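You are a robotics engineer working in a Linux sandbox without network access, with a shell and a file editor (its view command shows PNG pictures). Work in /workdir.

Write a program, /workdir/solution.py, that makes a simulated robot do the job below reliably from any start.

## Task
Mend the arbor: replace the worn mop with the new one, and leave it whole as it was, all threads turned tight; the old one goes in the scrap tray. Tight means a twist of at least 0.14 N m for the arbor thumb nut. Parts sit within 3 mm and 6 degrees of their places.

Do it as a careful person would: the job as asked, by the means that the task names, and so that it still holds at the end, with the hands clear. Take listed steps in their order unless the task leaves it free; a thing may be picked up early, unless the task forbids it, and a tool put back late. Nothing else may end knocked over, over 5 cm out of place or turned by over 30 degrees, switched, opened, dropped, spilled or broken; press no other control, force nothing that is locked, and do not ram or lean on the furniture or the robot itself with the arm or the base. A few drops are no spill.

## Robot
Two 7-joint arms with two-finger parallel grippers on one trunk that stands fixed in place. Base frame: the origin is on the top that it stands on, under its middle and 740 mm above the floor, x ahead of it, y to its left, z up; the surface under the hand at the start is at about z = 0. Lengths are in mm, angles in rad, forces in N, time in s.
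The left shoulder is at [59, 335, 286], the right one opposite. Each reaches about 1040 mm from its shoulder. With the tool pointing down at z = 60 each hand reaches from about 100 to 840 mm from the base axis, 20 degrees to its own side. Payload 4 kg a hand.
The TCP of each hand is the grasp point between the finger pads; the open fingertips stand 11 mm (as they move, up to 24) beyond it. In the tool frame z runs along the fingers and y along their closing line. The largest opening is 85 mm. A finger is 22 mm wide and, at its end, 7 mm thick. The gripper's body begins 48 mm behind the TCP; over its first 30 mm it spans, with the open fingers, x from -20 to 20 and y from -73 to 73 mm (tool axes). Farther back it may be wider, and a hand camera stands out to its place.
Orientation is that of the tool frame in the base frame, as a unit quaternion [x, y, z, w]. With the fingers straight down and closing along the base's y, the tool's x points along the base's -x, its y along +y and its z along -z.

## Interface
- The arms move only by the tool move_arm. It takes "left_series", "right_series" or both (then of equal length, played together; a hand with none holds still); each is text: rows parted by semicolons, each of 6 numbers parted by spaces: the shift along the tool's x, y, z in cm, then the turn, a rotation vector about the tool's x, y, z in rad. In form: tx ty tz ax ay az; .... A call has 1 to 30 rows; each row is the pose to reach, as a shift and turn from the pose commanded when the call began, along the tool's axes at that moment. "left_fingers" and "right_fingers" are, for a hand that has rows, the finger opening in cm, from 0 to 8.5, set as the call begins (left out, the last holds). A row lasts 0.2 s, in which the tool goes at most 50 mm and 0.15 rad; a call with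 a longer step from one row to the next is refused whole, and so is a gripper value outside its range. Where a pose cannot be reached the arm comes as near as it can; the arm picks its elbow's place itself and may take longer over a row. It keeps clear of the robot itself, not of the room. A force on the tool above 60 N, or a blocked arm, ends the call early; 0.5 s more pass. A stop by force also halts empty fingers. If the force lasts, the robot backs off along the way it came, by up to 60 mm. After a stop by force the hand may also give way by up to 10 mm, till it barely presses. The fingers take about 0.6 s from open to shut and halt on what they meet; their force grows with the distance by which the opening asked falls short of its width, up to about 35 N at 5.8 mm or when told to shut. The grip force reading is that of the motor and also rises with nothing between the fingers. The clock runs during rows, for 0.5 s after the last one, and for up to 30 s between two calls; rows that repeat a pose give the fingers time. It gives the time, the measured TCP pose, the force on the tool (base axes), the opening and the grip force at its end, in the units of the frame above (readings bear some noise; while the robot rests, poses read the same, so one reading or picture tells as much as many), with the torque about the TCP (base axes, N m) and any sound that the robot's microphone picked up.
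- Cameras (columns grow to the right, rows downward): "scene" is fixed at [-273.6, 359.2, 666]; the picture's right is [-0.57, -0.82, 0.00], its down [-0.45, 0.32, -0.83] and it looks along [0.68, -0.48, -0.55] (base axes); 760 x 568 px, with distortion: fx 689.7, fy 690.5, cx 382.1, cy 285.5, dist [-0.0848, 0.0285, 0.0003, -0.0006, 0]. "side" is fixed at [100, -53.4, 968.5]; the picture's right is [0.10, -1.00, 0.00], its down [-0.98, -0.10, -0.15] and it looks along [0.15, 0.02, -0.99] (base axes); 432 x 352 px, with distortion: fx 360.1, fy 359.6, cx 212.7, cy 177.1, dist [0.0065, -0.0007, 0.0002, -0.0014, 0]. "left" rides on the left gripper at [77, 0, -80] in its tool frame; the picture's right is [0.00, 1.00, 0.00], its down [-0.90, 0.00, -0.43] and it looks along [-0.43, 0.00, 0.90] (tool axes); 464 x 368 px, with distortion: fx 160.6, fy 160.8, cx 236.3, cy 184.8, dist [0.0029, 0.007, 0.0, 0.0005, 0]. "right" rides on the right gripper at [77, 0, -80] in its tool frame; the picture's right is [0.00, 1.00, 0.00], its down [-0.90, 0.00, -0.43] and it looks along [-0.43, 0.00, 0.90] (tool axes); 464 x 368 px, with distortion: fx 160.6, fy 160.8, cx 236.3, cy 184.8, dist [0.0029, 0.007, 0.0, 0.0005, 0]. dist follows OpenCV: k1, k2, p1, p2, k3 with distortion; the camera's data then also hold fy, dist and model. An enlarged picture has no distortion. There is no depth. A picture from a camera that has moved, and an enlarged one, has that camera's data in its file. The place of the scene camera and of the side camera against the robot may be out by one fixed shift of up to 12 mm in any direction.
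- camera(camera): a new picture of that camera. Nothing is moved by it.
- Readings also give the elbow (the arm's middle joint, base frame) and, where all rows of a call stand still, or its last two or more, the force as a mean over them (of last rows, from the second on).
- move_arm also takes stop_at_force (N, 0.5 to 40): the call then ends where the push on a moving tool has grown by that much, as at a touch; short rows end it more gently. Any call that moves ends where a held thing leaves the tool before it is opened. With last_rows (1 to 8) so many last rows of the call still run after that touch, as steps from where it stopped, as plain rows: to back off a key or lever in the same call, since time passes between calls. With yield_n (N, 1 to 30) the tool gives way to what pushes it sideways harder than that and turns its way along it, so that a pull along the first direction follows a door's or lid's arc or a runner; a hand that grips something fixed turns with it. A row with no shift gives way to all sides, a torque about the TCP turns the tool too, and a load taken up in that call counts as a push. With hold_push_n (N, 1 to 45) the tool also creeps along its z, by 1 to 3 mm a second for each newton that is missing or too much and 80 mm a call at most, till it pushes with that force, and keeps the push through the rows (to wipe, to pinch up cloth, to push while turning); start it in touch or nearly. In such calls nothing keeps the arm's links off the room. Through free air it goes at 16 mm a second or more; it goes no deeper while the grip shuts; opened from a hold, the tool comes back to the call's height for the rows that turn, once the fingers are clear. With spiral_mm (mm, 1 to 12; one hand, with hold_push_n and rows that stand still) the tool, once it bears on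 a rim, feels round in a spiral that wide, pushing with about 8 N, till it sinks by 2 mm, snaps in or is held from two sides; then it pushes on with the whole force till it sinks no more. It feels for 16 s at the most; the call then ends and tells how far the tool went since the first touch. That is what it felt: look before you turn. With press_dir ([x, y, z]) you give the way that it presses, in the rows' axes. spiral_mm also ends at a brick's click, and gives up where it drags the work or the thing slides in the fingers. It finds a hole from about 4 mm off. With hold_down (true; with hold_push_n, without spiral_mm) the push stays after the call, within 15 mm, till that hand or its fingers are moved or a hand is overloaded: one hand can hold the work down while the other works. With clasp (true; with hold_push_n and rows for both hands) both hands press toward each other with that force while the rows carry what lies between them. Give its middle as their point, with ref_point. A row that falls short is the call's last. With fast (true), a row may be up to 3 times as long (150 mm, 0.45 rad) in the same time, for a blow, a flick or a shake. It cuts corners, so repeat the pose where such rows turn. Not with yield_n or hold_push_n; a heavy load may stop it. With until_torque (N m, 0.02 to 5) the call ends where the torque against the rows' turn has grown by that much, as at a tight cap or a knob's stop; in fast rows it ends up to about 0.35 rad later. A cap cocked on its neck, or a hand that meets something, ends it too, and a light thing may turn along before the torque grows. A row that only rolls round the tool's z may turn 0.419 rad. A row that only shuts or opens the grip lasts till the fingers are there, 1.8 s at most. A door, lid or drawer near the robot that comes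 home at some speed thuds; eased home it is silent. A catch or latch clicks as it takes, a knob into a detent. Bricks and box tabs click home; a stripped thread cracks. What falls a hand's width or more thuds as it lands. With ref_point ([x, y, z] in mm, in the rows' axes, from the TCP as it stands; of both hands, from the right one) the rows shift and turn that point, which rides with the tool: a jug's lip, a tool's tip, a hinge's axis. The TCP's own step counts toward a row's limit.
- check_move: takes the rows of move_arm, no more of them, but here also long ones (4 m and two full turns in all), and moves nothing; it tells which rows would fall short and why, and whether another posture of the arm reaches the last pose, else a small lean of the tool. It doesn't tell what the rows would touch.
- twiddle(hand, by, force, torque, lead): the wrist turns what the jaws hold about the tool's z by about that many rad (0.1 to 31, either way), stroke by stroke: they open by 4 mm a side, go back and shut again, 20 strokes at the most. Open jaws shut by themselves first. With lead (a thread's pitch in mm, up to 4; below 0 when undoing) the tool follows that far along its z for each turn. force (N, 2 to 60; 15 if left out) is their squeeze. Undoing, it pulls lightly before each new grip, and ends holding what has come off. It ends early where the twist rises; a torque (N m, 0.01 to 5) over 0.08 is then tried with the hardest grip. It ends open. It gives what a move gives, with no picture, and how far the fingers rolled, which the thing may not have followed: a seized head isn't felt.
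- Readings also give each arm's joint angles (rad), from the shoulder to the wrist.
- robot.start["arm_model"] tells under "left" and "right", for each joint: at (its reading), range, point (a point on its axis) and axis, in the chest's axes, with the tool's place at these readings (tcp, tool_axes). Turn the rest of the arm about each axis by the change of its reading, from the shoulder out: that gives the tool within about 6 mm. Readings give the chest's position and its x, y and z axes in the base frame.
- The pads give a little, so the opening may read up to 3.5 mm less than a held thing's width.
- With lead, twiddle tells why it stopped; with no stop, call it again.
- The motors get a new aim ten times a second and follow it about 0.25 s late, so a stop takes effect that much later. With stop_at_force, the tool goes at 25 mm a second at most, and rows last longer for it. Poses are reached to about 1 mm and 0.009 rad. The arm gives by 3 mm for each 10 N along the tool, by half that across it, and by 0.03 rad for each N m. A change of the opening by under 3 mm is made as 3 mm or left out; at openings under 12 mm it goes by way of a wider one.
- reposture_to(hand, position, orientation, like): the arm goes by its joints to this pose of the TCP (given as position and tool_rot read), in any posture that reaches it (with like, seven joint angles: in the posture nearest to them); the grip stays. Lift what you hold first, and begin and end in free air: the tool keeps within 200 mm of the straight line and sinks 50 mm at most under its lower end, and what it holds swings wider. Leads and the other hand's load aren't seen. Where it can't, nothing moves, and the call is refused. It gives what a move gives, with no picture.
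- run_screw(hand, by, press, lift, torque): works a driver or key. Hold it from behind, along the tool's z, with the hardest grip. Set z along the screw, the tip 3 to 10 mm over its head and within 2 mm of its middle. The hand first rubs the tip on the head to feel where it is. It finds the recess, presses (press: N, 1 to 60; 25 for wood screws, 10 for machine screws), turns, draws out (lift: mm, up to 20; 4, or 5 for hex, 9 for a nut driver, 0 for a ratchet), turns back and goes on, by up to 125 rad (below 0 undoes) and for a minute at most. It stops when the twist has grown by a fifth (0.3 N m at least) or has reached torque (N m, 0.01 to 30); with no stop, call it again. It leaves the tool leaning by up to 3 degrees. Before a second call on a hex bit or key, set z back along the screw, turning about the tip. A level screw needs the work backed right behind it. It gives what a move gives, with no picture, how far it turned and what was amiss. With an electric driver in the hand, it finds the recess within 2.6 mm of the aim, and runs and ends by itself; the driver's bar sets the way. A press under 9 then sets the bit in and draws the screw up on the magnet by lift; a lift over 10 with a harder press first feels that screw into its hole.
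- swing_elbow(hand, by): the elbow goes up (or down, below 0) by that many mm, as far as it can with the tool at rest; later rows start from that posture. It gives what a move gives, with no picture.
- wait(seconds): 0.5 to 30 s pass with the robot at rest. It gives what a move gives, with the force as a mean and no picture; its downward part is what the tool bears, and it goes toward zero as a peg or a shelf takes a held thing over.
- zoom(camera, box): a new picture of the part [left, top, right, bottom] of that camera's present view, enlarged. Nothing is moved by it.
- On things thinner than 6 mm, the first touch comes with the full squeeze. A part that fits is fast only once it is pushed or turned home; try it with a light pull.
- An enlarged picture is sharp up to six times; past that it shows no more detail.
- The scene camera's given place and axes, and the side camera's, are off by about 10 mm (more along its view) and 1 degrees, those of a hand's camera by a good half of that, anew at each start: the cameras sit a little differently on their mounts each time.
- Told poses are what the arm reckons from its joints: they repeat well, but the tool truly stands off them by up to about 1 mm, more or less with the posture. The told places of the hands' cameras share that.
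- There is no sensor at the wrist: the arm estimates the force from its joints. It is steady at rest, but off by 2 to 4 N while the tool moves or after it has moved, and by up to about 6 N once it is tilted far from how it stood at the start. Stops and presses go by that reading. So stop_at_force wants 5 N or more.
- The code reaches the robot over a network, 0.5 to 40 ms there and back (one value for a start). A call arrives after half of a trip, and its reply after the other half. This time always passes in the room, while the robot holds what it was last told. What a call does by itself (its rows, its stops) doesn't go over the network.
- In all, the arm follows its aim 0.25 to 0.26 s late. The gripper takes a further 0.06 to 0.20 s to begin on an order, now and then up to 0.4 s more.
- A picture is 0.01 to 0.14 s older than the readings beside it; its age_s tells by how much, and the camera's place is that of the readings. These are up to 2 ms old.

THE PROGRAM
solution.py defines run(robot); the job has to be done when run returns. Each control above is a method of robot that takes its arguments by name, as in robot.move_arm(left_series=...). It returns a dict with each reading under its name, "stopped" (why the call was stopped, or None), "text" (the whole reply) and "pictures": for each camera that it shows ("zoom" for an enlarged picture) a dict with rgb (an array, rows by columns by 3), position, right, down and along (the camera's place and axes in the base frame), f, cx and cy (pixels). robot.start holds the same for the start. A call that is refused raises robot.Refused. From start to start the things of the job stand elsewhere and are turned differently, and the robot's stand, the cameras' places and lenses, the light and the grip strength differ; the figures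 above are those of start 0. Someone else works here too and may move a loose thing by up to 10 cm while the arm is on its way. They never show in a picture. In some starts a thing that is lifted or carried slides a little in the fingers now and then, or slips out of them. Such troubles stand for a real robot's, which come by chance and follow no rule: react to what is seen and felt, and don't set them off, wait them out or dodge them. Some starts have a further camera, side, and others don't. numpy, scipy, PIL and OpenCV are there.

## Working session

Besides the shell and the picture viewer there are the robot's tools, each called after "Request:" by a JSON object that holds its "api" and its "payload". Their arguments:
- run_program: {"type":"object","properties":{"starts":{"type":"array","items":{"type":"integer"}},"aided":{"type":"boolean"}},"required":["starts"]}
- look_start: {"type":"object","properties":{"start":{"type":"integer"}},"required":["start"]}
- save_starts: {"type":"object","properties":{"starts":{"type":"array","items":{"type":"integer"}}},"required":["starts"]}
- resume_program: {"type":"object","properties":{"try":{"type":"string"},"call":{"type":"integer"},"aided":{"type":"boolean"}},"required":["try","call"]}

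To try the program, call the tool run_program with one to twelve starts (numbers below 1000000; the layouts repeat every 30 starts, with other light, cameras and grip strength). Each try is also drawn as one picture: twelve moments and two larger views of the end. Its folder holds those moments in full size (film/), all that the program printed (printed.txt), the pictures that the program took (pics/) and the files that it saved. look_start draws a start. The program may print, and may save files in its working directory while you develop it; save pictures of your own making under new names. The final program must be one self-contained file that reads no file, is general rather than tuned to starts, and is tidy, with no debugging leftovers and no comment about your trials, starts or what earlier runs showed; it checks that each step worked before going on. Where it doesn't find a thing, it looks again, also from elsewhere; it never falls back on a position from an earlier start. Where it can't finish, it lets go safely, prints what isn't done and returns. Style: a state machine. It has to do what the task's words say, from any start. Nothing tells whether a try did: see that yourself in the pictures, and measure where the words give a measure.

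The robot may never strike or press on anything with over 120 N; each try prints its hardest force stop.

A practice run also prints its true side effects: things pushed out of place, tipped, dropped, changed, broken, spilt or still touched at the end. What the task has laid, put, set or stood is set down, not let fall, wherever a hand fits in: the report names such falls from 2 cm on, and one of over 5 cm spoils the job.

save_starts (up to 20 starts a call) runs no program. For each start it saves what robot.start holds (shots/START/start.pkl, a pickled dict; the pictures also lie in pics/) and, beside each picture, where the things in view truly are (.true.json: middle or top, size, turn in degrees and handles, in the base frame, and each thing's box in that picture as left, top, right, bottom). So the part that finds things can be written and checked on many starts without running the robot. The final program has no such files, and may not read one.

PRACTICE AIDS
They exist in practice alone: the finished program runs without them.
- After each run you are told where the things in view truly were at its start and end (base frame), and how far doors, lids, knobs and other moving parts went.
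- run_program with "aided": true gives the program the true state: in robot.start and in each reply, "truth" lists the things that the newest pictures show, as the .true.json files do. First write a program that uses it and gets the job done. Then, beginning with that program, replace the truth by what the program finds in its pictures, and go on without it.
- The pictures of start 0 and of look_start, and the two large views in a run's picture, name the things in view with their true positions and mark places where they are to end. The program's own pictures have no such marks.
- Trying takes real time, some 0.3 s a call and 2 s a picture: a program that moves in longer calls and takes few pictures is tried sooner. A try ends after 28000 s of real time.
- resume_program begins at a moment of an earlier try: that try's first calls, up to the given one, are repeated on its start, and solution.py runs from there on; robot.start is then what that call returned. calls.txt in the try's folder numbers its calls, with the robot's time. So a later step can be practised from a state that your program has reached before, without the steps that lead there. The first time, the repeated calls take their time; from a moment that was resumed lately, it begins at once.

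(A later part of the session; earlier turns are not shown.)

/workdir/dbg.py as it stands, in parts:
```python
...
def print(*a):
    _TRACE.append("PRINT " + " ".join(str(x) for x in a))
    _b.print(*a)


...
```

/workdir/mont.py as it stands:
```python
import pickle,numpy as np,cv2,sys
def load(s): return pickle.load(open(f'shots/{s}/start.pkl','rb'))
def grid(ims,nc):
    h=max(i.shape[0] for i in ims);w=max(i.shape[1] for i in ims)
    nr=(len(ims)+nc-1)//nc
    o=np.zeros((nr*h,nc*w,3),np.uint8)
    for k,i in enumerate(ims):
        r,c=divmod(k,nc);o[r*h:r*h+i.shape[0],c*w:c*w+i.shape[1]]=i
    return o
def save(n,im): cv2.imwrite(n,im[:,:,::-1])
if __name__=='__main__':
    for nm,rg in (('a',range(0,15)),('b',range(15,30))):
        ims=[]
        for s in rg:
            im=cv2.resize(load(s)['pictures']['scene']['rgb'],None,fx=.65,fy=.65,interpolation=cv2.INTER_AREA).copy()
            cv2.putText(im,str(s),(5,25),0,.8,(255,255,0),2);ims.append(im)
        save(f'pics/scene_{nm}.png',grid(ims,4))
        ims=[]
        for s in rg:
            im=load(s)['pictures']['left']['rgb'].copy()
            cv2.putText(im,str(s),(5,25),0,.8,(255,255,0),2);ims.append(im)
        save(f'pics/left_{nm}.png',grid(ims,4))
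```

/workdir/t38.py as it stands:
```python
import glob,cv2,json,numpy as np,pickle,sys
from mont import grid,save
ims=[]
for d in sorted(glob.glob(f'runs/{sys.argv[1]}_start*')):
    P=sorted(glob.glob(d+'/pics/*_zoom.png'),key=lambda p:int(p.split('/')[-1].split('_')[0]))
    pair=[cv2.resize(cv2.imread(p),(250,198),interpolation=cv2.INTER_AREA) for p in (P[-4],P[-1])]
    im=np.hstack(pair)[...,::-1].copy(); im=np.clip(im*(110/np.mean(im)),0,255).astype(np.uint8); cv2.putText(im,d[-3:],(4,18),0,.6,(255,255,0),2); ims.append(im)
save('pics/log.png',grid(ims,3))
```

```bash
cd /workdir && sed -n 960,1406p solution.py
```

```text
        self.arm.unfold()
        self.arm.balance_white()
        return State.FIND_ARBOR

    def find_arbor(self):
        part = self.stack[-1]
        for pose in SURVEY_POSES:
            self.table = self.map_from(pose)
            for base in self.table.arbors():
                self.arbor = base[:2]
                top = at(base, self.underside(part) + part.height)
                self.travel(at(base, 230) - tool_axes(self.arbor_yaw())[:, 0] * 35 * self.holding, self.arbor_yaw())
                view = self.arm.look(top, part.radius + 45)
                guess = search_level(view, part.edges, top, 40)[0]
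                fit = refine(view, part.edges, guess.top, UP, (8, 8, 15, 0), slack=1.5)
                if fit.score > GOOD_FIT:
                    self.arbor, self.base_posts = guess.top[:2], self.table.base_posts(base)
                    return State.PLAN if self.calibrated else State.CALIBRATE
        return self.retry(State.FIND_ARBOR, "the arbor is not in sight")

    def calibrate(self):
        arm, yaw, sightings = self.arm, self.arbor_yaw(), []
        top = at(self.arbor, NUT.seat + NUT.height)
        for offset, turn in CALIBRATION_VIEWS:
            self.travel(top - tool_axes(yaw + turn) @ offset + 12 * UP, yaw + turn)
            view = arm.look(top, 32)
            fit = search_level(view, NUT.edges, top, 16)[0]
            for slack in (1.5, 1.0):
                fit = refine(view, NUT.edges, fit.top, UP, (8, 8, 15, 0), slack)
            if fit.score < GOOD_FIT:
                break
            sightings.append((view, view.axes @ (fit.top - view.place)))
            arm.mount, top, misses = solve_mount(sightings, top[2])
        if len(sightings) < len(CALIBRATION_VIEWS) or misses.max() > 1.5 or np.abs(arm.mount[:3]).max() > 30:
            arm.mount = np.zeros(6)
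            return self.retry(State.FIND_ARBOR, "its views do not agree")
        self.arbor, self.calibrated = top[:2], True
        self.table = self.map_from(OVERVIEW)
        return State.PLAN

    def plan(self):
        if self.holding:
            if abs(skew_of(self.part, self.hold.axis)) > 0.07:
                return State.STAND_UP
            if not self.belongs_next(self.part):
                return State.SET_DOWN
            return State.FIT_ON if self.taken_square else self.retry(State.SET_DOWN, "it leaned when it was gripped")
        if tuple(self.stack) != NEW_STACK[:len(self.stack)]:
            part = self.stack[-1]
        elif not self.scrapped:
            part = WORN_MOP
        elif tuple(self.stack) != NEW_STACK:
            part = NEW_STACK[len(self.stack)]
        elif not self.tight:
            part = NUT
        else:
            return State.INSPECT
        if part is not self.part:
            self.part, self.shunned, self.pegs = part, [], []
        return State.LOCATE

    def belongs_next(self, part):
        return (*self.stack, part) == NEW_STACK[:len(self.stack) + 1]

    # ------------------------------------------------------------ states: taking a part

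    def locate(self):
        part = self.part
        if part in self.stack:
            self.travel(at(self.arbor, OVER_ARBOR), self.arbor_yaw(), opening=part.opening)
            return State.GRASP if self.sight_stack() else self.retry(State.FIND_ARBOR, "not where it was")
        if part not in self.lying:
            return State.SEARCH
        if not self.approach(self.lying.pop(part)):
            return self.retry(State.SEARCH, "not where it was")
        return State.GRASP

    def approach(self, fit):
        """Bring the open hand over a loose part that is thought to lie so, turned so that it can be gripped."""
        arm, part = self.arm, self.part
        yaw, other_side_tried = self.grip_for(fit, arm.yaw if distance(arm.aim, fit.top) < 40 else 0.0).yaw, False
        for _ in range(5):
            middle = middle_of(part, fit)
            normal = reach_normal(middle, self.arbor)
            if not self.travel(middle + OVER_PART * normal, yaw, normal, part.opening):
                return False
            seen = self.sight_loose(middle)
            if seen is None and other_side_tried:
                return False
            if seen is None:
                other_side = yaw + math.copysign(2.3, np.mean(yaw_range(middle)) - yaw)
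                yaw, other_side_tried = self.grip_for(fit, other_side).yaw, True
                continue
            fit, yaw = seen, self.grip_for(seen, arm.yaw).yaw
            if distance(middle_of(part, fit), middle) < 6 and abs(yaw - arm.yaw) < 0.3:
                self.lying[part] = fit
                return True
        return False

    def guesses(self, table):
        """How the loose part may lie: where its outline shows; on a later round also where only its colour does."""
        part, leaflet = self.part, self.table.leaflet_foot()
        hidden = [at(table.behind(at(self.arbor, z)), 30) for z in (70, 100, 130)] + self.other_loose_parts()
        hidden += [(x, y, radius + 30) for x, y, radius, _ in ROBOT_FEET] + [(x + 45, y, 60) for x, y, _ in leaflet]
        outlined, coloured = [], []
        for spot in table.blots(part):
            if any(distance(spot, other) < other[2] for other in hidden):
                continue
            fit, view = self.sight(part, spot - part.height / 2 * UP, GOOD_FIT)
            if fit is not None:
                middle = middle_of(part, fit)
                height = np.clip(middle[2], *(resting_height(part, fit.axis) + np.array([0, BASE_HEIGHT])))
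                outlined.append(fit._replace(top=fit.top - middle + view.shifted(middle, height)))
            if spot[0] < 420 and all(distance(spot, foot) > 60 for foot in leaflet):
                coloured += [Fit(view.shifted(spot, level + part.height), UP, 0.0) for level in (4, BASE_HEIGHT)]
        outlined.sort(key=lambda fit: -fit.score)
        return outlined + coloured[:4] * (self.setbacks[State.SEARCH, part] > 0)

    def look_all_over(self):
        """Look over the whole table, then behind the stack from all sides, then from the table's ends."""
        round_arbor = [(at(self.arbor, TRAVEL + 30), self.arbor_yaw() - turn) for turn in (0.5, 2.6, 4.7)]
        self.table = table = self.map_from(OVERVIEW)
        for pose in [None, *round_arbor, *zip(SURVEY_POSES[1:])]:
            if pose is not None:
                table = self.map_from(*pose)
            if any(self.approach(guess) for guess in self.guesses(table)):
                return True
        return False

    def search(self):
        return State.PLAN if self.look_all_over() else self.retry(State.SEARCH, "not in sight")

    def grasp(self):
        arm, part = self.arm, self.part
        if part in self.stack:
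            fit = Fit(at(self.arbor, self.underside(part) + part.height), UP, 1.0)
            place, yaw, normal = gripping_pose(part, fit, arm.yaw, self.arbor)
        else:
            fit = self.lying[part]
            place, yaw, normal = self.grip_for(fit, arm.yaw)
        above = place + normal * (arm.aim[2] - place[2]) / normal[2]
        arm.move(above, yaw, normal)
        arm.move(place + 12 * normal, step=5, stop_at_force=8) and arm.move(place, step=2, stop_at_force=7)
        if np.linalg.norm(arm.position - place) < 3:
            arm.move(place, rest=1)
            arm.grip(0)
            if self.grips_part():
                self.hold = Fit(arm.axes.T @ (fit.top - arm.position) * [1, 0, 1],
                                unit(arm.axes.T @ fit.axis * [1, 0, 1]), 1.0)
                self.taken_square = lean(fit.axis) < 1
                if part is NUT and part in self.stack:
                    return State.UNSCREW if WORN_MOP in self.stack else State.THREAD_ON
                return State.LIFT
            arm.grip(part.opening)
        arm.move(above, step=10)
        self.shunned.append(yaw)
        if part is WORN_MOP and len(self.shunned) > 1 and self.lies_in_tray(fit):
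            self.scrapped = True                    # in a corner of the tray, where it may stay
            return State.PLAN
        return self.retry(State.LOCATE, "the fingers did not get round it")

    def nut_comes_free(self):
        """Pull lightly: a nut that is off its thread follows the hand."""
        arm, start = self.arm, self.arm.aim
        before = arm.position[2]
        arm.move(start + 4.5 * UP, step=1.5)
        if arm.position[2] - before > 2.5 and self.grips_part():
            return True
        arm.move(start)
        return False

    def regrip_nut(self, yaw):
        arm = self.arm
        arm.grip(NUT.opening)
        arm.roll(yaw - arm.yaw, rest=1)
        arm.follow_measured()
        arm.move(at(self.arbor, self.underside(NUT) + NUT.grip), rest=1)
        arm.grip(0)
        return self.grips_part()

    def unscrew(self):
        arm = self.arm
        first, last = yaw_range(self.arbor)
        for _ in range(12):
            if not self.regrip_nut(first):
                break
            arm.roll(last - first)
            self.nut_rise = min(THREAD_LENGTH, self.nut_rise + PITCH * (arm.yaw - first) / math.tau)
            if self.nut_comes_free():
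                self.nut_rise = THREAD_LENGTH
                return State.LIFT
        self.let_go()
        return self.retry(State.LOCATE, "it does not come off")

    def let_go(self):
        self.arm.grip(self.part.opening)
        self.arm.move(self.arm.aim + 40 * self.arm.normal, step=10)

    def slide_to(self, z, step, force):
        """Slide the held part along the spindle; where it binds, ease it to each side in turn."""
        arm, middle = self.arm, self.arm.aim
        for side in ((0.7, 0), (-0.7, 0), (0, 0.7), (0, -0.7), (0, 0)):
            if arm.move(at(arm.aim, z), step=step, stop_at_force=force) and abs(arm.position[2] - z) < 2:
                return True
            arm.move(at(middle[:2] + side, arm.position[2]))
        return False

    def lift(self):
        arm, part = self.arm, self.part
        arm.load = arm.gap
        if part in self.stack:
            self.stack.pop()
            if not self.slide_to(SPINDLE_TIP + part.grip + 8, 4, 12):
                self.stack.append(part)
                arm.move(at(arm.aim, self.underside(part) + part.grip), step=2, stop_at_force=7)
                self.let_go()
                return self.retry(State.LOCATE, "it binds on the spindle")
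        else:
            del self.lying[part]
            arm.move(arm.aim + 25 * arm.normal, step=8)
        self.rise(step=25)
        return State.PLAN

    # ------------------------------------------------------------ states: putting it down or on

    def free_spots(self, room_wanted):
        """Places on the bare table, and for each a cost that is lowest where it is roomy and handy."""
        spots, room = self.table.free_spots()
        for part, fit in self.lying.items():
            room = np.minimum(room, distance(spots, fit.top) - part.radius)
        away = distance(spots, self.arbor)
        shortfalls = (room_wanted - room, 115 - away, spots[:, 0] - 420, 190 - distance(spots, [0, 0]),
                      3 * (255 - distance(spots, SHOULDER)))
        return np.c_[spots, np.zeros(len(spots))], 0.05 * away + np.maximum(0, shortfalls).sum(0)

    def find_tray(self):
        """The middle of the tray's floor, from a fresh look close by."""
        tray = self.table.tray()
        for pose in (None, *SURVEY_POSES):
            if pose is not None:
                self.table = self.map_from(pose)
                tray = self.table.tray()
            if tray is not None:
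                tray = self.map_from(at(tray + [45, 0, 0], TRAVEL)).tray()
            if tray is not None:
                return at(tray, TRAY_FLOOR)
        return None

    def lies_in_tray(self, fit):
        tray = self.find_tray()
        return tray is not None and distance(tray, fit.top) < 65 and abs(fit.axis[2]) > 0.98

    def lay(self, pose):
        """Lower the held part until it touches, and let go. False if something was in the way."""
        if not self.travel(pose.place + 14 * UP, pose.yaw, pose.normal):
            self.table = self.map_from(OVERVIEW)
            return False
        self.arm.move(pose.place - 7 * UP, step=1, stop_at_force=5)
        self.let_go()
        return True

    def set_down(self):
        part = self.part
        spots, cost = self.free_spots(50)
        spot = self.find_tray() if part is WORN_MOP else spots[cost.argmin()]
        if spot is None:
            return self.retry(State.SET_DOWN, "the tray is not in sight")
        if not self.lay(self.lay_for(spot)):
            return self.retry(State.SET_DOWN, "its place is taken")
        fit = self.sight_loose(spot + part.height / 2 * UP)
        if fit is None:
            return State.LOST
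        self.lying[part] = fit
        self.scrapped |= part is WORN_MOP
        return State.PLAN

    def stand_up(self):
        """Lay a part that sits askew in the fingers with a leaning hand; a nut upside down takes two goes."""
        part, tall = self.part, self.things_for_hand()
        spots, costs = self.free_spots(70)
        choices = []
        for yaw in np.arange(-7, 2, 0.25):
            offset, _, normal = laying_pose(part, self.hold, np.zeros(3), yaw, self.arbor)
            axes = tool_axes(yaw, normal)
            choices += [(costs[i] + 4 * strain(spots[i] + offset, axes, tall), i, yaw)
                        for i in np.flatnonzero(costs < costs.min() + 35)[::5]
                        if yaw_range(spots[i])[0] + 0.5 < yaw < yaw_range(spots[i])[1] - 0.5]
        _, i, yaw = min(choices)
        pose = laying_pose(part, self.hold, spots[i], yaw, self.arbor)
        if not self.lay(pose):
            return self.retry(State.STAND_UP, "there is no room to stand it up")
        self.rise()
        axis = tool_axes(yaw, pose.normal) @ self.hold.axis
        axis = unit(at(axis, 0)) if 60 < lean(axis) < 120 else UP
        self.lying[part] = Fit(spots[i] + resting_height(part, axis) * UP + part.height / 2 * axis, axis, 0.0)
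        return self.retry(State.PLAN, "laid down to stand it upright")

    def fit_on(self):
        arm, part, yaw = self.arm, self.part, self.arbor_yaw()
        self.travel(at(self.arbor, TRAVEL - 5) - 35 * tool_axes(yaw)[:, 0], yaw)
        if not self.sight_stack():
            return self.retry(State.FIND_ARBOR, "the arbor has moved")
        tip = at(self.arbor, SPINDLE_TIP)
        fit = refine(arm.look(tip, 15), SPINDLE_EDGES, tip, UP, (1.5, 1.5, 0, 0))
        if fit.score > GOOD_FIT and distance(fit.top, tip) < 1.5:
            tip = fit.top
        if not self.sight_held():
            return self.retry(State.SET_DOWN, "it does not show in the fingers")
        if abs(skew_of(part, self.hold.axis)) > 0.07:
            return State.STAND_UP
        touch = tip + part.height / 2 * UP - tool_axes(yaw) @ middle_of(part, self.hold)
        seat = touch[2] - SPINDLE_TIP + part.seat + THREAD_LENGTH * (part is NUT)
        arm.move(touch + 15 * UP)
        arm.move(touch + 4 * UP, step=5, rest=2)
        arm.move(touch - 7 * UP, step=1, stop_at_force=8)
        if arm.position[2] > touch[2] - 2.2:
            arm.feel_in()
        if seat + 4 < arm.position[2] < touch[2] - 2.2:
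            self.slide_to(seat + 4, 3, 10) and arm.move(at(arm.aim, seat - 6), step=1, stop_at_force=7)
        if arm.position[2] > seat + 1.5:
            self.slide_to(touch[2] + 8, 4, 12)
            return self.retry(State.SET_DOWN, "it caught on the spindle")
        self.stack.append(part)
        if part is NUT:
            arm.load, self.nut_rise = None, THREAD_LENGTH
            return State.THREAD_ON
        self.let_go()
        return State.CHECK_SEAT

    def check_seat(self):
        self.travel(at(self.arbor, OVER_ARBOR), self.arbor_yaw())
        if not self.sight_stack():
            return self.retry(State.FIND_ARBOR, "it does not show on its seat")
        if self.part is NUT and self.nut_rise:
            self.tight = False
            return self.retry(State.PLAN, "it is not down on the collar")
        return State.PLAN

    # ------------------------------------------------------------ states: screwing the nut on

    def stroke_down(self):
        """Turn the nut clockwise as far as the wrist goes, or until it resists."""
        arm, start = self.arm, self.arm.yaw
        arm.roll(yaw_range(self.arbor)[0] + 0.1 - start, until_torque=0.22 if self.nut_rise < 2 * PITCH else 0.45)
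        self.nut_rise = max(0.0, self.nut_rise - PITCH * (start - arm.yaw) / math.tau)

    def twist_on_nut(self):
        """Turn on a little and let go: the fall of the torque reading is the twist that the nut bore."""
        arm = self.arm
        arm.roll(-0.15, step=0.04, rest=2)
        loaded = arm.twist
        arm.grip(NUT.opening)
        arm.roll(0.0, rest=1)
        return loaded - arm.twist

    def thread_on(self):
        arm = self.arm
        for _ in range(4):
            arm.move(arm.aim - 1.5 * UP)
            self.stroke_down()
            arm.move(at(arm.aim, arm.position[2]))
            if not self.nut_comes_free():
                return State.SCREW_DOWN
            arm.move(arm.aim - 7 * UP, step=1, stop_at_force=6)
            self.nut_rise = THREAD_LENGTH
            if not self.regrip_nut(self.arbor_yaw()):
                break
        self.let_go()
        return self.retry(State.LOCATE, "it does not catch the thread")

    def screw_down(self):
        arm = self.arm
        first, last = yaw_range(self.arbor)
        for _ in range(30):
            if not self.regrip_nut(last if arm.yaw < first + 0.9 else arm.yaw):
                break
            self.stroke_down()
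            if (arm.stopped or not self.nut_rise) and self.twist_on_nut() > FIRM:
                return State.TIGHTEN
        self.let_go()
        return self.retry(State.LOCATE, "it does not run down")

    def tighten(self):
        """Turn on past the first resistance till the nut is home, but not so hard that the arbor turns along.

        The twist rises and falls as the pads ride over the knurl, so it is then tried at several angles.
        """
        self.nut_rise = 0.0
        if self.regrip_nut(self.arbor_yaw()):
            self.arm.roll(-0.8, step=0.04, until_torque=0.4)
            for _ in range(6):
                if self.twist_on_nut() > FIRM:
                    self.tight = True
                    self.let_go()
                    return State.CHECK_SEAT
                self.arm.grip(0)
        return self.retry(State.SCREW_DOWN, "it still turns")

    def lost(self):
        part = self.part
        self.lying.pop(part, None)
        if self.belongs_next(part) or (*self.stack, part) == OLD_STACK[:len(self.stack) + 1]:
            self.stack.append(part)
            self.travel(at(self.arbor, TRAVEL), self.arbor_yaw(), opening=85)
            if self.sight_stack():
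                return self.retry(State.PLAN, "it slipped out onto the spindle")
            self.stack.pop()
        return self.retry(State.SEARCH, "it slipped out")

    # ------------------------------------------------------------ states: the end

    def inspect(self):
        self.part, self.shunned, self.pegs = WORN_MOP, [], []
        found = self.approach(self.lying.pop(WORN_MOP)) or self.look_all_over()
        self.scrapped = found and self.lies_in_tray(self.lying[WORN_MOP])
        if not self.scrapped:
            return self.retry(State.PLAN, "it does not show in the tray")
        self.travel(OVERVIEW, 0.0, opening=85)
        return State.REPORT

    def give_up(self):
        if self.holding:
            spots, costs = self.free_spots(50)
            self.lay(self.lay_for(spots[costs.argmin()]))
        elif self.grips_part():
            self.let_go()
        self.travel(OVERVIEW, 0.0)
        return State.REPORT

    def report(self):
        undone = [f"the {part.name} is not on the arbor" for part in NEW_STACK if part not in self.stack]
        undone += ["the worn mop is not in the scrap tray"] * (not self.scrapped)
        undone += ["the thumb nut has not been turned tight"] * (not self.tight)
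        print("Not done: " + "; ".join(undone) + "." if undone else
              "The arbor is mended and the worn mop lies in the scrap tray.")
        return State.DONE


def find_pegs(view, part, fit):
    """Pegs of the board that show beside a part, as (x, y, radius, height)."""
    found = search_level(view, PEG_EDGES, at(fit.top, PEG_TOP), 50, count=12)
    return [(*peg.top[:2], 3, PEG_TOP) for peg in found
            if peg.score > 0.48 and distance(peg.top, fit.top) > part.radius]


def run(robot):
    Job(robot).run()
```

```bash
cd /workdir && ls runs | tail -15; python t38.py 051; ls -la pics/log.png
```

```text
048_start422
049_start118
050_start105
051_start436
051_start437
051_start438
051_start439
051_start440
051_start441
051_start442
051_start443
051_start444
051_start445
051_start446
051_start447
-rw-r--r-- 1 agent agent 1857991 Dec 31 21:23 pics/log.png
```

View /workdir/pics/log.png

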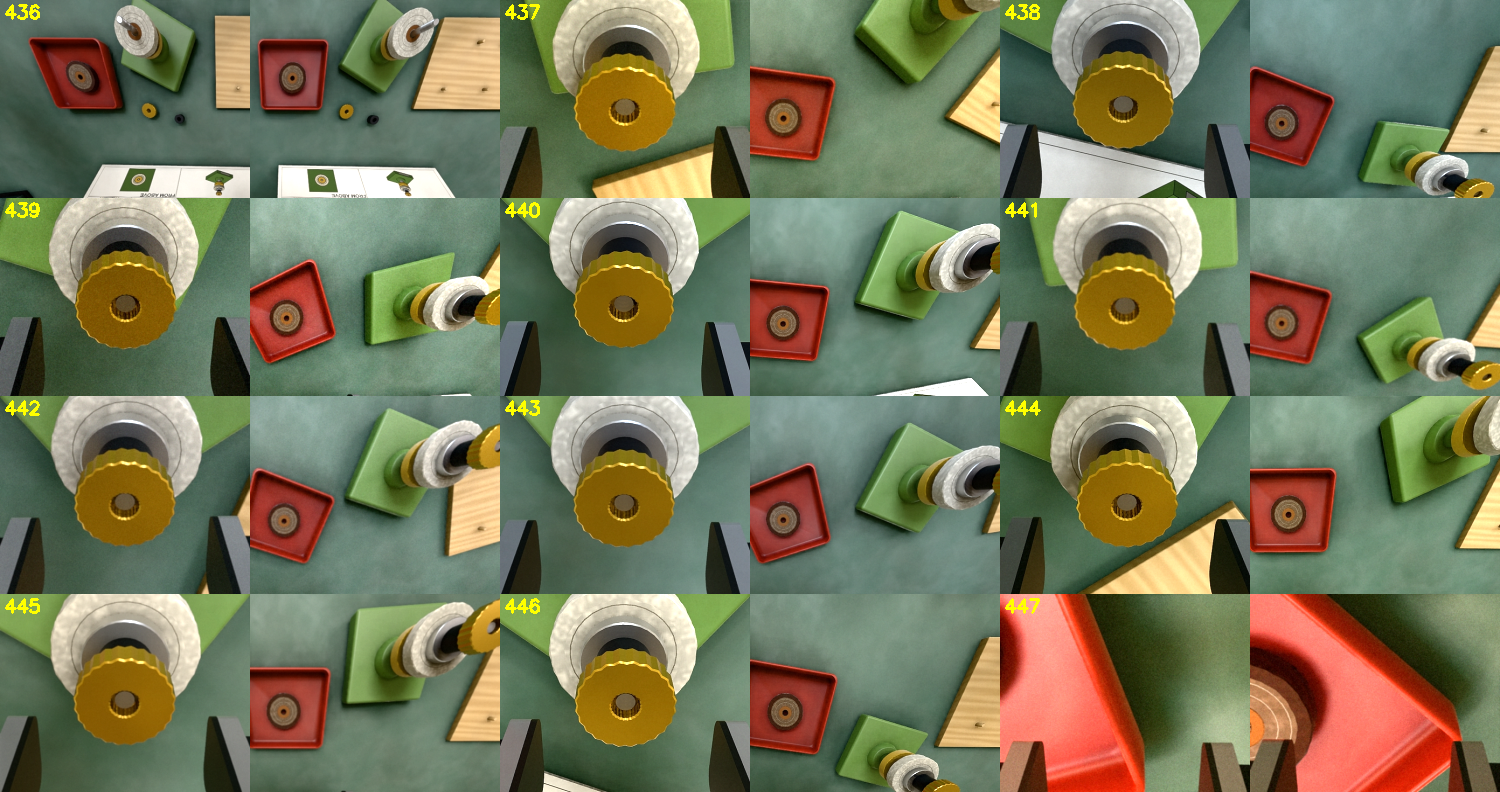

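```bash
cd /workdir && ls runs/051_start447 && cat runs/051_start447/printed.txt && head -5 runs/051_start447/calls.txt | cut -c1-300 && wc -l runs/051_start447/calls.txt; echo; cat runs/051_start436/printed.txt; cat build.py
```

```text
calls.txt
film
film.png
pics
printed.txt
solution.py
collar: it slipped out
collar: the fingers did not get round it
collar: the fingers did not get round it
collar: the fingers did not get round it
collar: not where it was
collar: the fingers did not get round it
collar: not where it was
collar: not in sight
collar: not in sight
collar: the fingers did not get round it
collar: not where it was
collar: not in sight
collar: not in sight
collar: not in sight
collar: not in sight
collar: not in sight
Not done: the collar is not on the arbor; the thumb nut is not on the arbor; the thumb nut has not been turned tight.
1 6.5 s move_arm
2 8.7 s reposture_to
3 9.4 s move_arm
4 11.5 s move_arm
5 15.2 s reposture_to
1947 runs/051_start447/calls.txt

flange: it slipped out
flange: not in sight
flange: not in sight
flange: not in sight
flange: not in sight
flange: not in sight
flange: not in sight
flange: not in sight
Not done: the flange is not on the arbor; the collar is not on the arbor; the thumb nut is not on the arbor; the thumb nut has not been turned tight.
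"""python build.py [final | RUNDIR CALL [hookfile]]"""
import sys,glob,re,pickle,base64
src=''.join(open(f).read() for f in sorted(glob.glob('src/*.py')))
a=sys.argv[1:]
if a[:1]==['final']:
    src=''.join(l for l in src.splitlines(True) if not re.match(r'\s*note\(',l) and not l.rstrip().endswith('# note'))
else:
    src+=open('dbg.py').read()
    if len(a)>=2:
        S=pickle.load(open(f'runs/{a[0]}/snaps.pkl','rb')); n=int(a[1])
        src+=f'\n_RESUME = ({n}, {base64.b64encode(S[n])!r})\n'
    if len(a) in(1,3): src+=open(a[-1]).read()
open('solution.py','w').write(src); compile(src,'solution.py','exec'); print(len(src.splitlines()),'lines')
```

```bash
cd /workdir && ls runs/051_start447/pics | grep png | wc -l; ls runs/051_start447/pics | grep png | sed -n 55,130p | tr '\n' ' '; echo; sed -n 215,330p runs/051_start447/calls.txt | awk '{printf "%s:%s:%s  ",$1,$2,$4}'; echo; cat hook_drop.py; cat hook_near.py; cat dbg.py
```

```text
590
1126_zoom.png 1128_zoom.png 1130_zoom.png 1134_zoom.png 1135_zoom.png 1136_zoom.png 1137_zoom.png 1141_zoom.png 1143_zoom.png 1145_zoom.png 1147_zoom.png 1149_zoom.png 1156_zoom.png 1161_zoom.png 1166_zoom.png 1171_zoom.png 1173_zoom.png 1177_zoom.png 1178_zoom.png 1179_zoom.png 1180_zoom.png 1181_zoom.png 1182_zoom.png 1186_zoom.png 1188_zoom.png 1193_zoom.png 1195_zoom.png 1200_zoom.png 1202_zoom.png 1207_zoom.png 1209_zoom.png 1213_zoom.png 1214_zoom.png 1215_zoom.png 1216_zoom.png 1217_zoom.png 1218_zoom.png 1225_zoom.png 1227_zoom.png 1229_zoom.png 1231_zoom.png 1233_zoom.png 1239_zoom.png 1244_zoom.png 1250_zoom.png 1255_zoom.png 1261_zoom.png 1265_zoom.png 1266_zoom.png 1267_zoom.png 1268_zoom.png 126_zoom.png 1273_zoom.png 1275_zoom.png 1278_zoom.png 1284_zoom.png 1289_zoom.png 1295_zoom.png 1301_zoom.png 1303_zoom.png 1308_zoom.png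 1314_zoom.png 1319_zoom.png 131_zoom.png 1320_zoom.png 1321_zoom.png 1326_zoom.png 1328_zoom.png 1334_zoom.png 1340_zoom.png 1345_zoom.png 1351_zoom.png 1356_zoom.png 1357_zoom.png 1358_zoom.png 1359_zoom.png 
215:366.9:move_arm  216:368.5:move_arm  217:369.8:move_arm  218:371.6:move_arm  219:374.4:move_arm  220:375.2:move_arm  221:375.3:zoom  222:375.4:zoom  223:375.4:zoom  224:377.0:move_arm  225:378.5:move_arm  226:381.2:move_arm  227:383.6:move_arm  228:385.5:move_arm  229:386.6:move_arm  230:387.9:move_arm  231:388.8:move_arm  232:388.8:zoom  233:389.6:move_arm  234:391.9:move_arm  235:397.6:move_arm  236:398.5:move_arm  237:398.5:zoom  238:400.0:move_arm  239:401.9:move_arm  240:403.1:move_arm  241:404.2:move_arm  242:405.9:move_arm  243:411.6:move_arm  244:412.5:move_arm  245:412.5:zoom  246:413.9:move_arm  247:415.8:move_arm  248:417.5:move_arm  249:418.4:move_arm  250:419.5:move_arm  251:420.6:move_arm  252:422.2:move_arm  253:423.3:move_arm  254:425.2:move_arm  255:430.9:move_arm  256:431.8:move_arm  257:431.8:zoom  258:433.3:move_arm  259:435.2:move_arm  260:436.3:move_arm  261:437.4:move_arm  262:441.8:move_arm  263:446.1:move_arm  264:451.8:move_arm  265:452.7:move_arm  266:452.7:zoom  267:454.4:move_arm  268:454.4:zoom  269:456.2:move_arm  270:459.8:move_arm  271:463.1:move_arm  272:466.4:move_arm  273:467.3:move_arm  274:467.3:zoom  275:467.3:zoom  276:467.4:zoom  277:467.9:zoom  278:470.6:move_arm  279:476.3:move_arm  280:477.2:move_arm  281:477.2:zoom  282:478.8:move_arm  283:478.8:zoom  284:480.3:move_arm  285:482.2:move_arm  286:483.9:move_arm  287:484.9:move_arm  288:485.8:move_arm  289:486.7:move_arm  290:488.2:move_arm  291:489.3:move_arm  292:492.0:move_arm  293:497.7:move_arm  294:498.6:move_arm  295:498.6:zoom  296:500.6:move_arm  297:504.5:move_arm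  298:508.4:move_arm  299:514.1:move_arm  300:515.0:move_arm  301:515.0:zoom  302:516.6:move_arm  303:516.6:zoom  304:518.5:move_arm  305:522.0:move_arm  306:525.3:move_arm  307:528.6:move_arm  308:529.5:move_arm  309:529.5:zoom  310:529.5:zoom  311:529.6:zoom  312:530.1:zoom  313:533.6:move_arm  314:539.3:move_arm  315:540.2:move_arm  316:540.2:zoom  317:542.3:move_arm  318:546.0:move_arm  319:549.7:move_arm  320:555.4:move_arm  321:556.3:move_arm  322:556.3:zoom  323:558.0:move_arm  324:558.0:zoom  325:559.9:move_arm  326:564.6:move_arm  327:569.3:move_arm  328:570.2:move_arm  329:570.2:zoom  330:570.2:zoom  

def _hook(job):
    rng = np.random.default_rng(int(abs(job.robot.start["right_position"][0] * 1000 + job.robot.start["right_wrist_force"][0] * 77 + job.robot.start["pictures"]["right"]["rgb"].sum())))
    plain = Arm.move
    count = Counter()
    def move(self, position, yaw=None, normal=None, **k):
        length = np.linalg.norm(position - self.aim)
        over_tip = job.arbor is not None and distance(self.aim, job.arbor) < 8 and distance(position, job.arbor) < 8
        if self.load and not over_tip and count[job.part] < 1 and job.state in (State.LIFT, State.SET_DOWN, State.FIT_ON) and rng.random() < length / 450:
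            count[job.part] += 1
            f = rng.random()
            plain(self, self.aim + f * (position - self.aim), None if yaw is None else self.yaw + f * (yaw - self.yaw), **k)
            _TRACE.append(f"PRINT DROP {job.part.name} at {self.position}")
            self.grip(min(85, self.gap + 6))
            self.grip(0)
            self.adopt_measured()
            raise Dropped
        return plain(self, position, yaw, normal, **k)
    Arm.move = move
    job.__class__.thread_on = lambda self: State.DONE

SETBACKS = 4
def _hook(job):
    rng = np.random.default_rng(int(abs(job.robot.start["right_position"][0] * 1000 + job.robot.start["pictures"]["right"]["rgb"].sum())))
    count = Counter()
    cls = job.__class__
    def wrap(name, chance):
        plain = getattr(cls, name)
        def f(self):
            arm = self.arm
            if count[self.part] < 1 and rng.random() < chance * (0.15 if self.part.radius > 20 else 1):
                count[self.part] += 1
                a, d = rng.uniform(0, 6.28), rng.uniform(18, 66) + self.part.radius
                self.travel(at(self.arbor + d * np.array([math.cos(a), math.sin(a)]), TRAVEL), self.arbor_yaw())
                arm.move(arm.aim - rng.uniform(0, 40) * UP, step=5, stop_at_force=8)
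                _TRACE.append(f"PRINT DROP {self.part.name} d={d:.0f} arbor {self.arbor}")
                arm.grip(min(85, arm.gap + 6))
                arm.grip(0)
                arm.adopt_measured()
                raise Dropped
            return plain(self)
        setattr(cls, name, f)
    wrap("set_down", 0.4)
    wrap("fit_on", 1.0)
    cls.thread_on = lambda self: State.DONE


# ================================================================ development aid (not in the final program)
import pickle as _pickle, sys as _sys, traceback as _tb, builtins as _b
np.set_printoptions(precision=2, suppress=True, linewidth=220, legacy='1.25')
_LOG = []
_TRUTH = {}
_TRACE = []
_PARTS = ("arbor thumb nut", "arbor collar", "arbor flange", "worn mop", "new mop")


def _fmt(a):
    if isinstance(a, float):
        return "%.2f" % a
    if isinstance(a, tuple):
        return "(" + " ".join(_fmt(x) for x in a) + ")"
    return str(a)


def note(*a):
    _TRACE.append("    NOTE " + " ".join(_fmt(x) for x in a))


def print(*a):
    _TRACE.append("PRINT " + " ".join(str(x) for x in a))
    _b.print(*a)


class _Spy:
    def __init__(self, robot):
        self._robot = robot
        self.start = robot.start
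        self.Refused = robot.Refused
        self.n = 0
        self.last = robot.start
        self.state = None
        self._truth(robot.start)

    def _truth(self, r):
        for t in r.get("truth") or []:
            if "centre" not in t or "yaw" not in t or t["name"] == "arbor flange" and abs(t["centre"][2] - 62) < 1.5:
                continue
            old = _TRUTH.get(t["name"])
            if old and t["name"] not in _PARTS and (np.linalg.norm(np.array(old["centre"]) - t["centre"]) > 2.5 or abs(old["yaw"] - t["yaw"]) > 2.5) and t["name"] in ("polishing arbor", "scrap tray", "mop peg board", "arbor leaflet"):
                _TRACE.append(f"MOVED {t['name']} {old['centre']} {old['yaw']} -> {t['centre']} {t['yaw']}")
            elif old and t["name"] in _PARTS and np.linalg.norm(np.array(old["centre"]) - t["centre"]) > 3 and "right_position" in self.last and np.linalg.norm(np.array(t["centre"]) - self.last["right_position"]) > 40:
                _TRACE.append(f"MOVED {t['name']} {old['centre']} -> {t['centre']} tilt {t['tilt']}")
            _TRUTH[t["name"]] = t

    def __getattr__(self, name):
        def call(**k):
            f = _sys._getframe(1)
            who = []
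            while f and len(who) < 30 and f.f_code.co_name != "run":
                who.append(f.f_code.co_name); f = f.f_back
            job = f.f_locals.get("self") if f else None
            if job is not None and (job.state, job.part) != self.state:
                self.state = (job.state, job.part)
                _TRACE.append(f"STATE {job.state.name} {job.part.name} after {self.n}")
            r = getattr(self._robot, name)(**k)
            self.n += 1
            if name in ("zoom", "camera"):
                self._truth(r)
                p = list(r["pictures"].values())[0]
                q = dict(p); q["rgb"] = cv2.imencode(".jpg", p["rgb"], [cv2.IMWRITE_JPEG_QUALITY, 97, cv2.IMWRITE_JPEG_SAMPLING_FACTOR, cv2.IMWRITE_JPEG_SAMPLING_FACTOR_444])[1]
                _LOG.append(dict(n=self.n, pic=q, tcp=self.last["right_position"], gap=self.last["right_finger_gap"], truth=r.get("truth"), box=k.get("box"), who=who,
                                 mount=job.arm.mount.copy() if job else None, state=self.state and (self.state[0].name, self.state[1].name)))
                _TRACE.append(f"  #{self.n} picture {len(_LOG) - 1} {k.get('box')}")
            elif "right_position" in r:
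                self.last = r
                self._truth(r)
                M = Rotation.from_quat(r["right_tool_rot"]).as_matrix()
                extra = [l for l in r["text"].split("\n") if not l.startswith(("time", "left_", "right_", "chest", "left joints", "right joints", "stopped"))]
                tr = [(t["name"].split()[-1][:3] if "mop" not in t["name"] else t["name"][:3], t["centre"], t["yaw"], t["tilt"]) for t in r.get("truth") or [] if t["name"] in _PARTS and np.linalg.norm(np.array(t["centre"]) - r["right_position"]) < 32]
                opts = {a: b for a, b in k.items() if "series" not in a and b is not None} if name == "move_arm" else name
                _TRACE.append(" ".join(str(x) for x in (f"  #{self.n} t{r['time']}", who[1] if len(who) > 1 else "", opts or "", r["right_position"], "yaw %.1f" % math.degrees(math.atan2(-M[1, 0], -M[0, 0])), "lean %.1f" % lean(-M[:, 2]),
                      "F", r["right_wrist_force"], "Mz", r["right_moment"][2], "gap", r["right_finger_gap"], r["right_finger_force"], "j7", r["right_joint angles"][6], "E", [round(x) for x in r["right_elbow"]], "j3", r["right_joint angles"][2], ("STOP " + r["stopped"][:110]) if r["stopped"] else "", extra or "", tr or "")))
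            return r
        return call


OFFSET = np.zeros(3)
_RESUME = None
_SNAPS = {}
_BYNAME = {p.name: p for p in OLD_STACK + NEW_STACK}


def _plain(x):
    if isinstance(x, Part): return ("P", x.name)
    if isinstance(x, State): return ("S", x.name)
    if isinstance(x, Fit): return ("F", [_plain(y) for y in x])
    if isinstance(x, TableMap): return ("T", _plain({k: v for k, v in x.__dict__.items() if k != "colour"}))
    if isinstance(x, Counter): return ("C", [])
    if isinstance(x, dict): return ("D", [(_plain(k), _plain(v)) for k, v in x.items()])
    if isinstance(x, list): return ("L", [_plain(y) for y in x])
    return ("V", x)


def _rich(x):
    k, v = x
    if k == "P": return _BYNAME[v]
    if k == "S": return State[v]
    if k == "F": return Fit(*[_rich(y) for y in v])
    if k == "T":
        t = TableMap.__new__(TableMap); t.__dict__.update(_rich(v)); return t
    if k == "C": return Counter()
    if k == "D": return {_rich(a): _rich(b) for a, b in v}
    if k == "L": return [_rich(y) for y in v]
    return v


def _snap(job, n):
    import zlib
    arm = {k: v for k, v in job.arm.__dict__.items() if k != "robot"}
    arm["lens"] = dict(cx=arm["lens"]["cx"], cy=arm["lens"]["cy"], f=arm["lens"]["f"], rgb=np.zeros(arm["lens"]["rgb"].shape[:2] + (0,)))
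    _SNAPS[n] = zlib.compress(_pickle.dumps((_plain({k: v for k, v in job.__dict__.items() if k not in ("robot", "arm")}), arm)))


def _hook(job):
    pass


def _start(robot):
    import zlib, base64
    if _RESUME is None:
        job = Job(robot)
    else:
        robot.n, blob = _RESUME
        state, arm = _pickle.loads(zlib.decompress(base64.b64decode(blob)))
        job = Job.__new__(Job); job.__dict__.update(_rich(state)); job.robot = robot
        job.arm = Arm.__new__(Arm); job.arm.__dict__.update(arm); job.arm.robot = robot
        robot.last = dict(right_position=job.arm.position.tolist(), right_finger_gap=job.arm.gap)
    for s in State:
        if s is not State.DONE:
            def wrapped(f=getattr(job, s.name.lower())):
                _snap2(job, robot.n); return f()
            _WRAP[s.name.lower()] = wrapped
    job.__class__ = type("Job", (Job,), {k: (lambda self, w=w: w()) for k, w in _WRAP.items()})
    _hook(job)
    job.run()


_WRAP = {}


def _snap2(job, n):
    if n not in _SNAPS: _snap(job, n)


def run(robot):
    try:
        _start(_Spy(robot))
    except Exception:
        _TRACE.append("CRASH " + _tb.format_exc())
        _b.print(_tb.format_exc()[-600:])
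    finally:
        _pickle.dump(_LOG, open("log.pkl", "wb"))
        _pickle.dump(_SNAPS, open("snaps.pkl", "wb"))
        open("trace.txt", "w").write("\n".join(_TRACE) + "\n")
```

View /workdir/pics/m447.png

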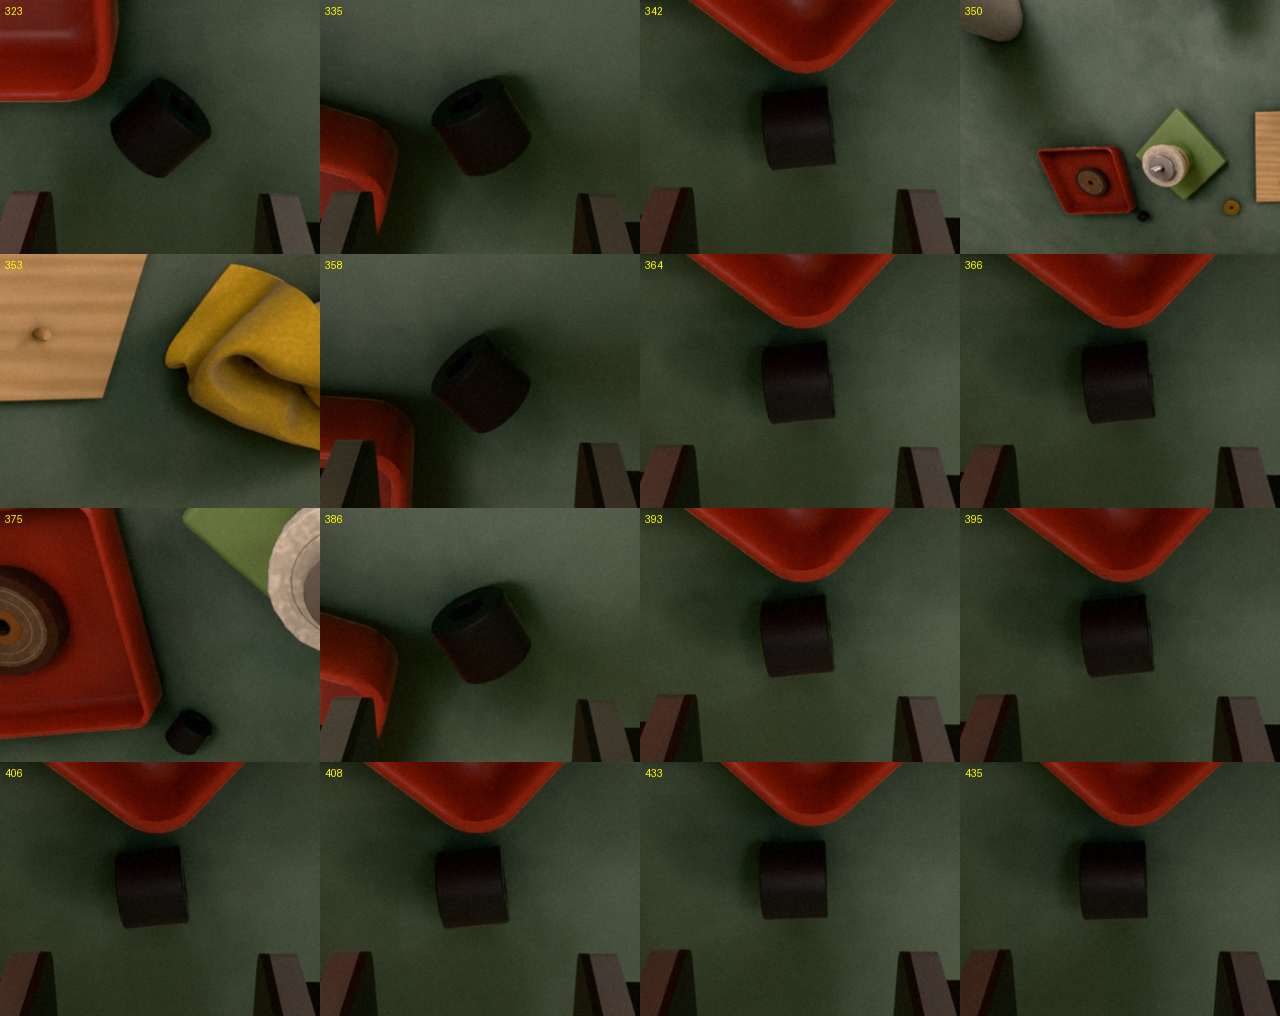

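```bash
cd /workdir && wc -l src/*.py && grep -n "note(" src/*.py | cut -c1-170 && cat ed.py && cat tr.py && cat hook_tray.py && python - <<'E'
import json,glob
f=sorted(glob.glob('shots/*/pics/*scene.true.json')+glob.glob('shots/*/*scene.true.json'))[:1]
print(f)
for t in json.load(open(f[0])): print({k:v for k,v in t.items() if k!='box'})
E
```

```text
   16 src/00_head.py
   40 src/05_parts.py
  307 src/10_vision.py
  189 src/20_arm.py
  120 src/30_survey.py
   89 src/35_room.py
  661 src/40_job.py
 1422 total
src/10_vision.py:254:    note("colours", part.name, fit.score, warmth(hub), warmth(rim), rim[1] / hub[1])
src/10_vision.py:271:    note("fits", part.name, [(round(f.score, 2), round(lean(f.axis)), u) for f, u in found])
src/20_arm.py:156:        note("gains", table, gains)
src/40_job.py:67:                note("TRACEBACK", _tb.format_exc())
src/40_job.py:153:        note("sight", part.name, middle, fit)
src/40_job.py:198:        note("held", part.name, slid, self.hold)
src/40_job.py:220:                note("arbor", base, guess, fit)
src/40_job.py:242:        note("mount", arm.mount[:3], np.degrees(arm.mount[3:]), top, misses)
src/40_job.py:313:            note("blot", spot, min(distance(spot, other) - other[2] for other in hidden))
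src/40_job.py:496:        note("stand", min(choices), spots[i], self.hold, skew_of(part, self.hold.axis))
src/40_job.py:513:        note("tip", tip, fit)
src/40_job.py:526:        note("entered", touch[2] - arm.position[2])
src/40_job.py:529:            note("felt", touch[2] - arm.position[2])
src/40_job.py:532:        note("seated", arm.position[2] - seat)
src/40_job.py:567:        note("twist", loaded - arm.twist, self.nut_rise)
def sub(f,a,b):
    s=open(f).read(); assert s.count(a)==1,(f,a,s.count(a)); open(f,'w').write(s.replace(a,b))
def between(f,a,b,new):
    s=open(f).read(); i=s.index(a); j=s.index(b,i); open(f,'w').write(s[:i]+new+s[j:])
J='src/40_job.py'; S='src/30_survey.py'; R='src/35_room.py'; A='src/20_arm.py'; P='src/05_parts.py'; VI='src/10_vision.py'
"""python tr.py RUN FROM TO : compact trace"""
import sys,re
a,b=int(sys.argv[2]),int(sys.argv[3]); n=0
for l in open(f'runs/{sys.argv[1]}/trace.txt'):
    m=re.match(r'  #(\d+)',l) or re.search(r'after (\d+)$',l)
    if m: n=int(m[1])
    if a<=n<=b and 'picture' not in l:
        l=re.sub(r't[\d.]+ (move|roll) ','',l.rstrip()); l=l.replace("'stop_at_force': ",'sf').replace("'right_fingers': ",'f').replace('stopped in row','row').replace(' (right hand)','')
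        l=re.sub(r'the force on the tool changed by as much as was asked;[^\[]*','force ',l); l=re.sub(r' Mz \S+| j7 \S+ E \[[^]]*\] j3 \S+','',l) if len(sys.argv)<5 else l
        print(l.strip()[:230])

_seen = {"inspect": 0}
_inspect, _grips = Job.inspect, Job.grips_part
def _odd_inspect(self):
    _seen["inspect"] += 1
    if _seen["inspect"] == 1:
        fit = self.lying[WORN_MOP]
        self.lying[WORN_MOP] = fit._replace(top=fit.top + [25, 30, 0])
        state = _inspect(self)
        print("HOOK first inspect ->", state, self.scrapped)
        self.scrapped = False
        return State.PLAN
    if _seen["inspect"] == 2:
        print("HOOK second inspect; now as if it lay outside")
        real = Job.lies_in_tray
        Job.lies_in_tray = lambda self, fit: False
        state = _inspect(self)
        Job.lies_in_tray = real
        return state
    return _inspect(self)
Job.inspect = _odd_inspect
Job.grips_part = lambda self: _grips(self) and not (self.part is WORN_MOP and _seen["inspect"] == 1)
['shots/0/pics/000_scene.true.json']Traceback (most recent call last):
  File "<stdin>", line 4, in <module>
AttributeError: 'str' object has no attribute 'items'
```

```bash
cd /workdir && python - <<'E'
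import json
d=json.load(open('shots/0/pics/000_scene.true.json'))
print(d.keys())
for k,v in d.items():
    if isinstance(v,list):
        for t in v: print({a:b for a,b in t.items() if a!='box'} if isinstance(t,dict) else t)
E
cp -r src src_v4; grep -n "skew_of\|grips_part\|taken_square\|shunned\|gripping_pose\|grip_for" src/*.py | cut -c1-190
```

```text
dict_keys(['time_s', 'things'])
{'name': 'polishing arbor', 'centre': [203.0, 10.0, 70.0], 'size': [110.0, 110.0, 140.0], 'yaw': -67.0, 'tilt': 0, 'foot_top_z': [0.0, 140.0]}
{'name': 'felt wheel', 'centre': [203.0, 10.0, 72.0], 'size': [50.0, 50.0, 12.0], 'yaw': -67.0, 'tilt': 0, 'foot_top_z': [66.0, 78.0]}
{'name': 'new mop', 'centre': [380.0, 181.0, 13.0], 'size': [56.0, 56.0, 14.0], 'yaw': 161.0, 'tilt': 14, 'foot_top_z': [-2.0, 28.0]}
{'name': 'arbor flange', 'centre': [203.0, 10.0, 108.0], 'size': [32.0, 32.0, 8.0], 'yaw': -67.0, 'tilt': 0, 'foot_top_z': [104.0, 112.0]}
{'name': 'arbor collar', 'centre': [203.0, 10.0, 120.0], 'size': [20.0, 20.0, 16.0], 'yaw': -67.0, 'tilt': 0, 'foot_top_z': [112.0, 128.0]}
{'name': 'arbor thumb nut', 'centre': [203.0, 10.0, 136.0], 'size': [30.0, 30.0, 14.0], 'yaw': -67.0, 'tilt': 0, 'foot_top_z': [129.0, 143.0]}
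{'name': 'worn mop', 'centre': [203.0, 10.0, 97.0], 'size': [56.0, 56.0, 14.0], 'yaw': -67.0, 'tilt': 0, 'foot_top_z': [90.0, 104.0]}
{'name': 'scrap', 'top': [319.0, -165.0, 4.0], 'size': [124.0, 114.0], 'yaw': -95.0}
{'name': 'arbor leaflet', 'centre': [589.0, 73.0, 133.0], 'size': [420.0, 193.0, 265.0], 'yaw': -82.0, 'tilt': 0, 'foot_top_z': [0.0, 265.0]}
{'name': 'mop peg board', 'centre': [283.0, 264.0, 10.0], 'size': [270.0, 156.0, 19.0], 'yaw': -88.0, 'tilt': 0, 'foot_top_z': [0.0, 19.0]}
{'name': 'scrap tray', 'centre': [319.0, -165.0, 14.0], 'size': [130.0, 120.0, 28.0], 'yaw': -95.0, 'tilt': 0, 'foot_top_z': [0.0, 28.0]}
src/35_room.py:45:def skew_of(part, axis):
src/35_room.py:51:def gripping_pose(part, fit, yaw, arbor):
src/35_room.py:64:    angle = -np.clip(skew_of(part, hold.axis), -UNDERHAND, OVERHAND)
src/40_job.py:52:        self.taken_square = True                    # false if it was leaning when it was gripped
src/40_job.py:53:        self.shunned = []                           # yaws at which it could not be gripped
src/40_job.py:125:            skew = skew_of(part, axes.T @ axis)
src/40_job.py:129:                    + sum(7 * max(0, 1 - abs(math.sin(pose.yaw - yaw)) / 0.7) for yaw in self.shunned))
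src/40_job.py:134:    def grip_for(self, fit, liked):
src/40_job.py:135:        return self.easiest(fit.top, lambda yaw: gripping_pose(self.part, fit, yaw, self.arbor), fit.axis, liked)
src/40_job.py:140:    def grips_part(self):
src/40_job.py:249:            if abs(skew_of(self.part, self.hold.axis)) > 0.07:
src/40_job.py:253:            return State.FIT_ON if self.taken_square else self.retry(State.SET_DOWN, "it leaned when it was gripped")
src/40_job.py:265:            self.part, self.shunned, self.pegs = part, [], []
src/40_job.py:287:        yaw, other_side_tried = self.grip_for(fit, arm.yaw if distance(arm.aim, fit.top) < 40 else 0.0).yaw, False
src/40_job.py:298:                yaw, other_side_tried = self.grip_for(fit, other_side).yaw, True
src/40_job.py:300:            fit, yaw = seen, self.grip_for(seen, arm.yaw).yaw
src/40_job.py:344:            place, yaw, normal = gripping_pose(part, fit, arm.yaw, self.arbor)
src/40_job.py:347:            place, yaw, normal = self.grip_for(fit, arm.yaw)
src/40_job.py:354:            if self.grips_part():
src/40_job.py:357:                self.taken_square = lean(fit.axis) < 1
src/40_job.py:363:        self.shunned.append(yaw)
src/40_job.py:364:        if part is WORN_MOP and len(self.shunned) > 1 and self.lies_in_tray(fit):
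src/40_job.py:374:        if arm.position[2] - before > 2.5 and self.grips_part():
src/40_job.py:386:        return self.grips_part()
src/40_job.py:496:        note("stand", min(choices), spots[i], self.hold, skew_of(part, self.hold.axis))
src/40_job.py:518:        if abs(skew_of(part, self.hold.axis)) > 0.07:
src/40_job.py:627:        self.part, self.shunned, self.pegs = WORN_MOP, [], []
src/40_job.py:639:        elif self.grips_part():
```

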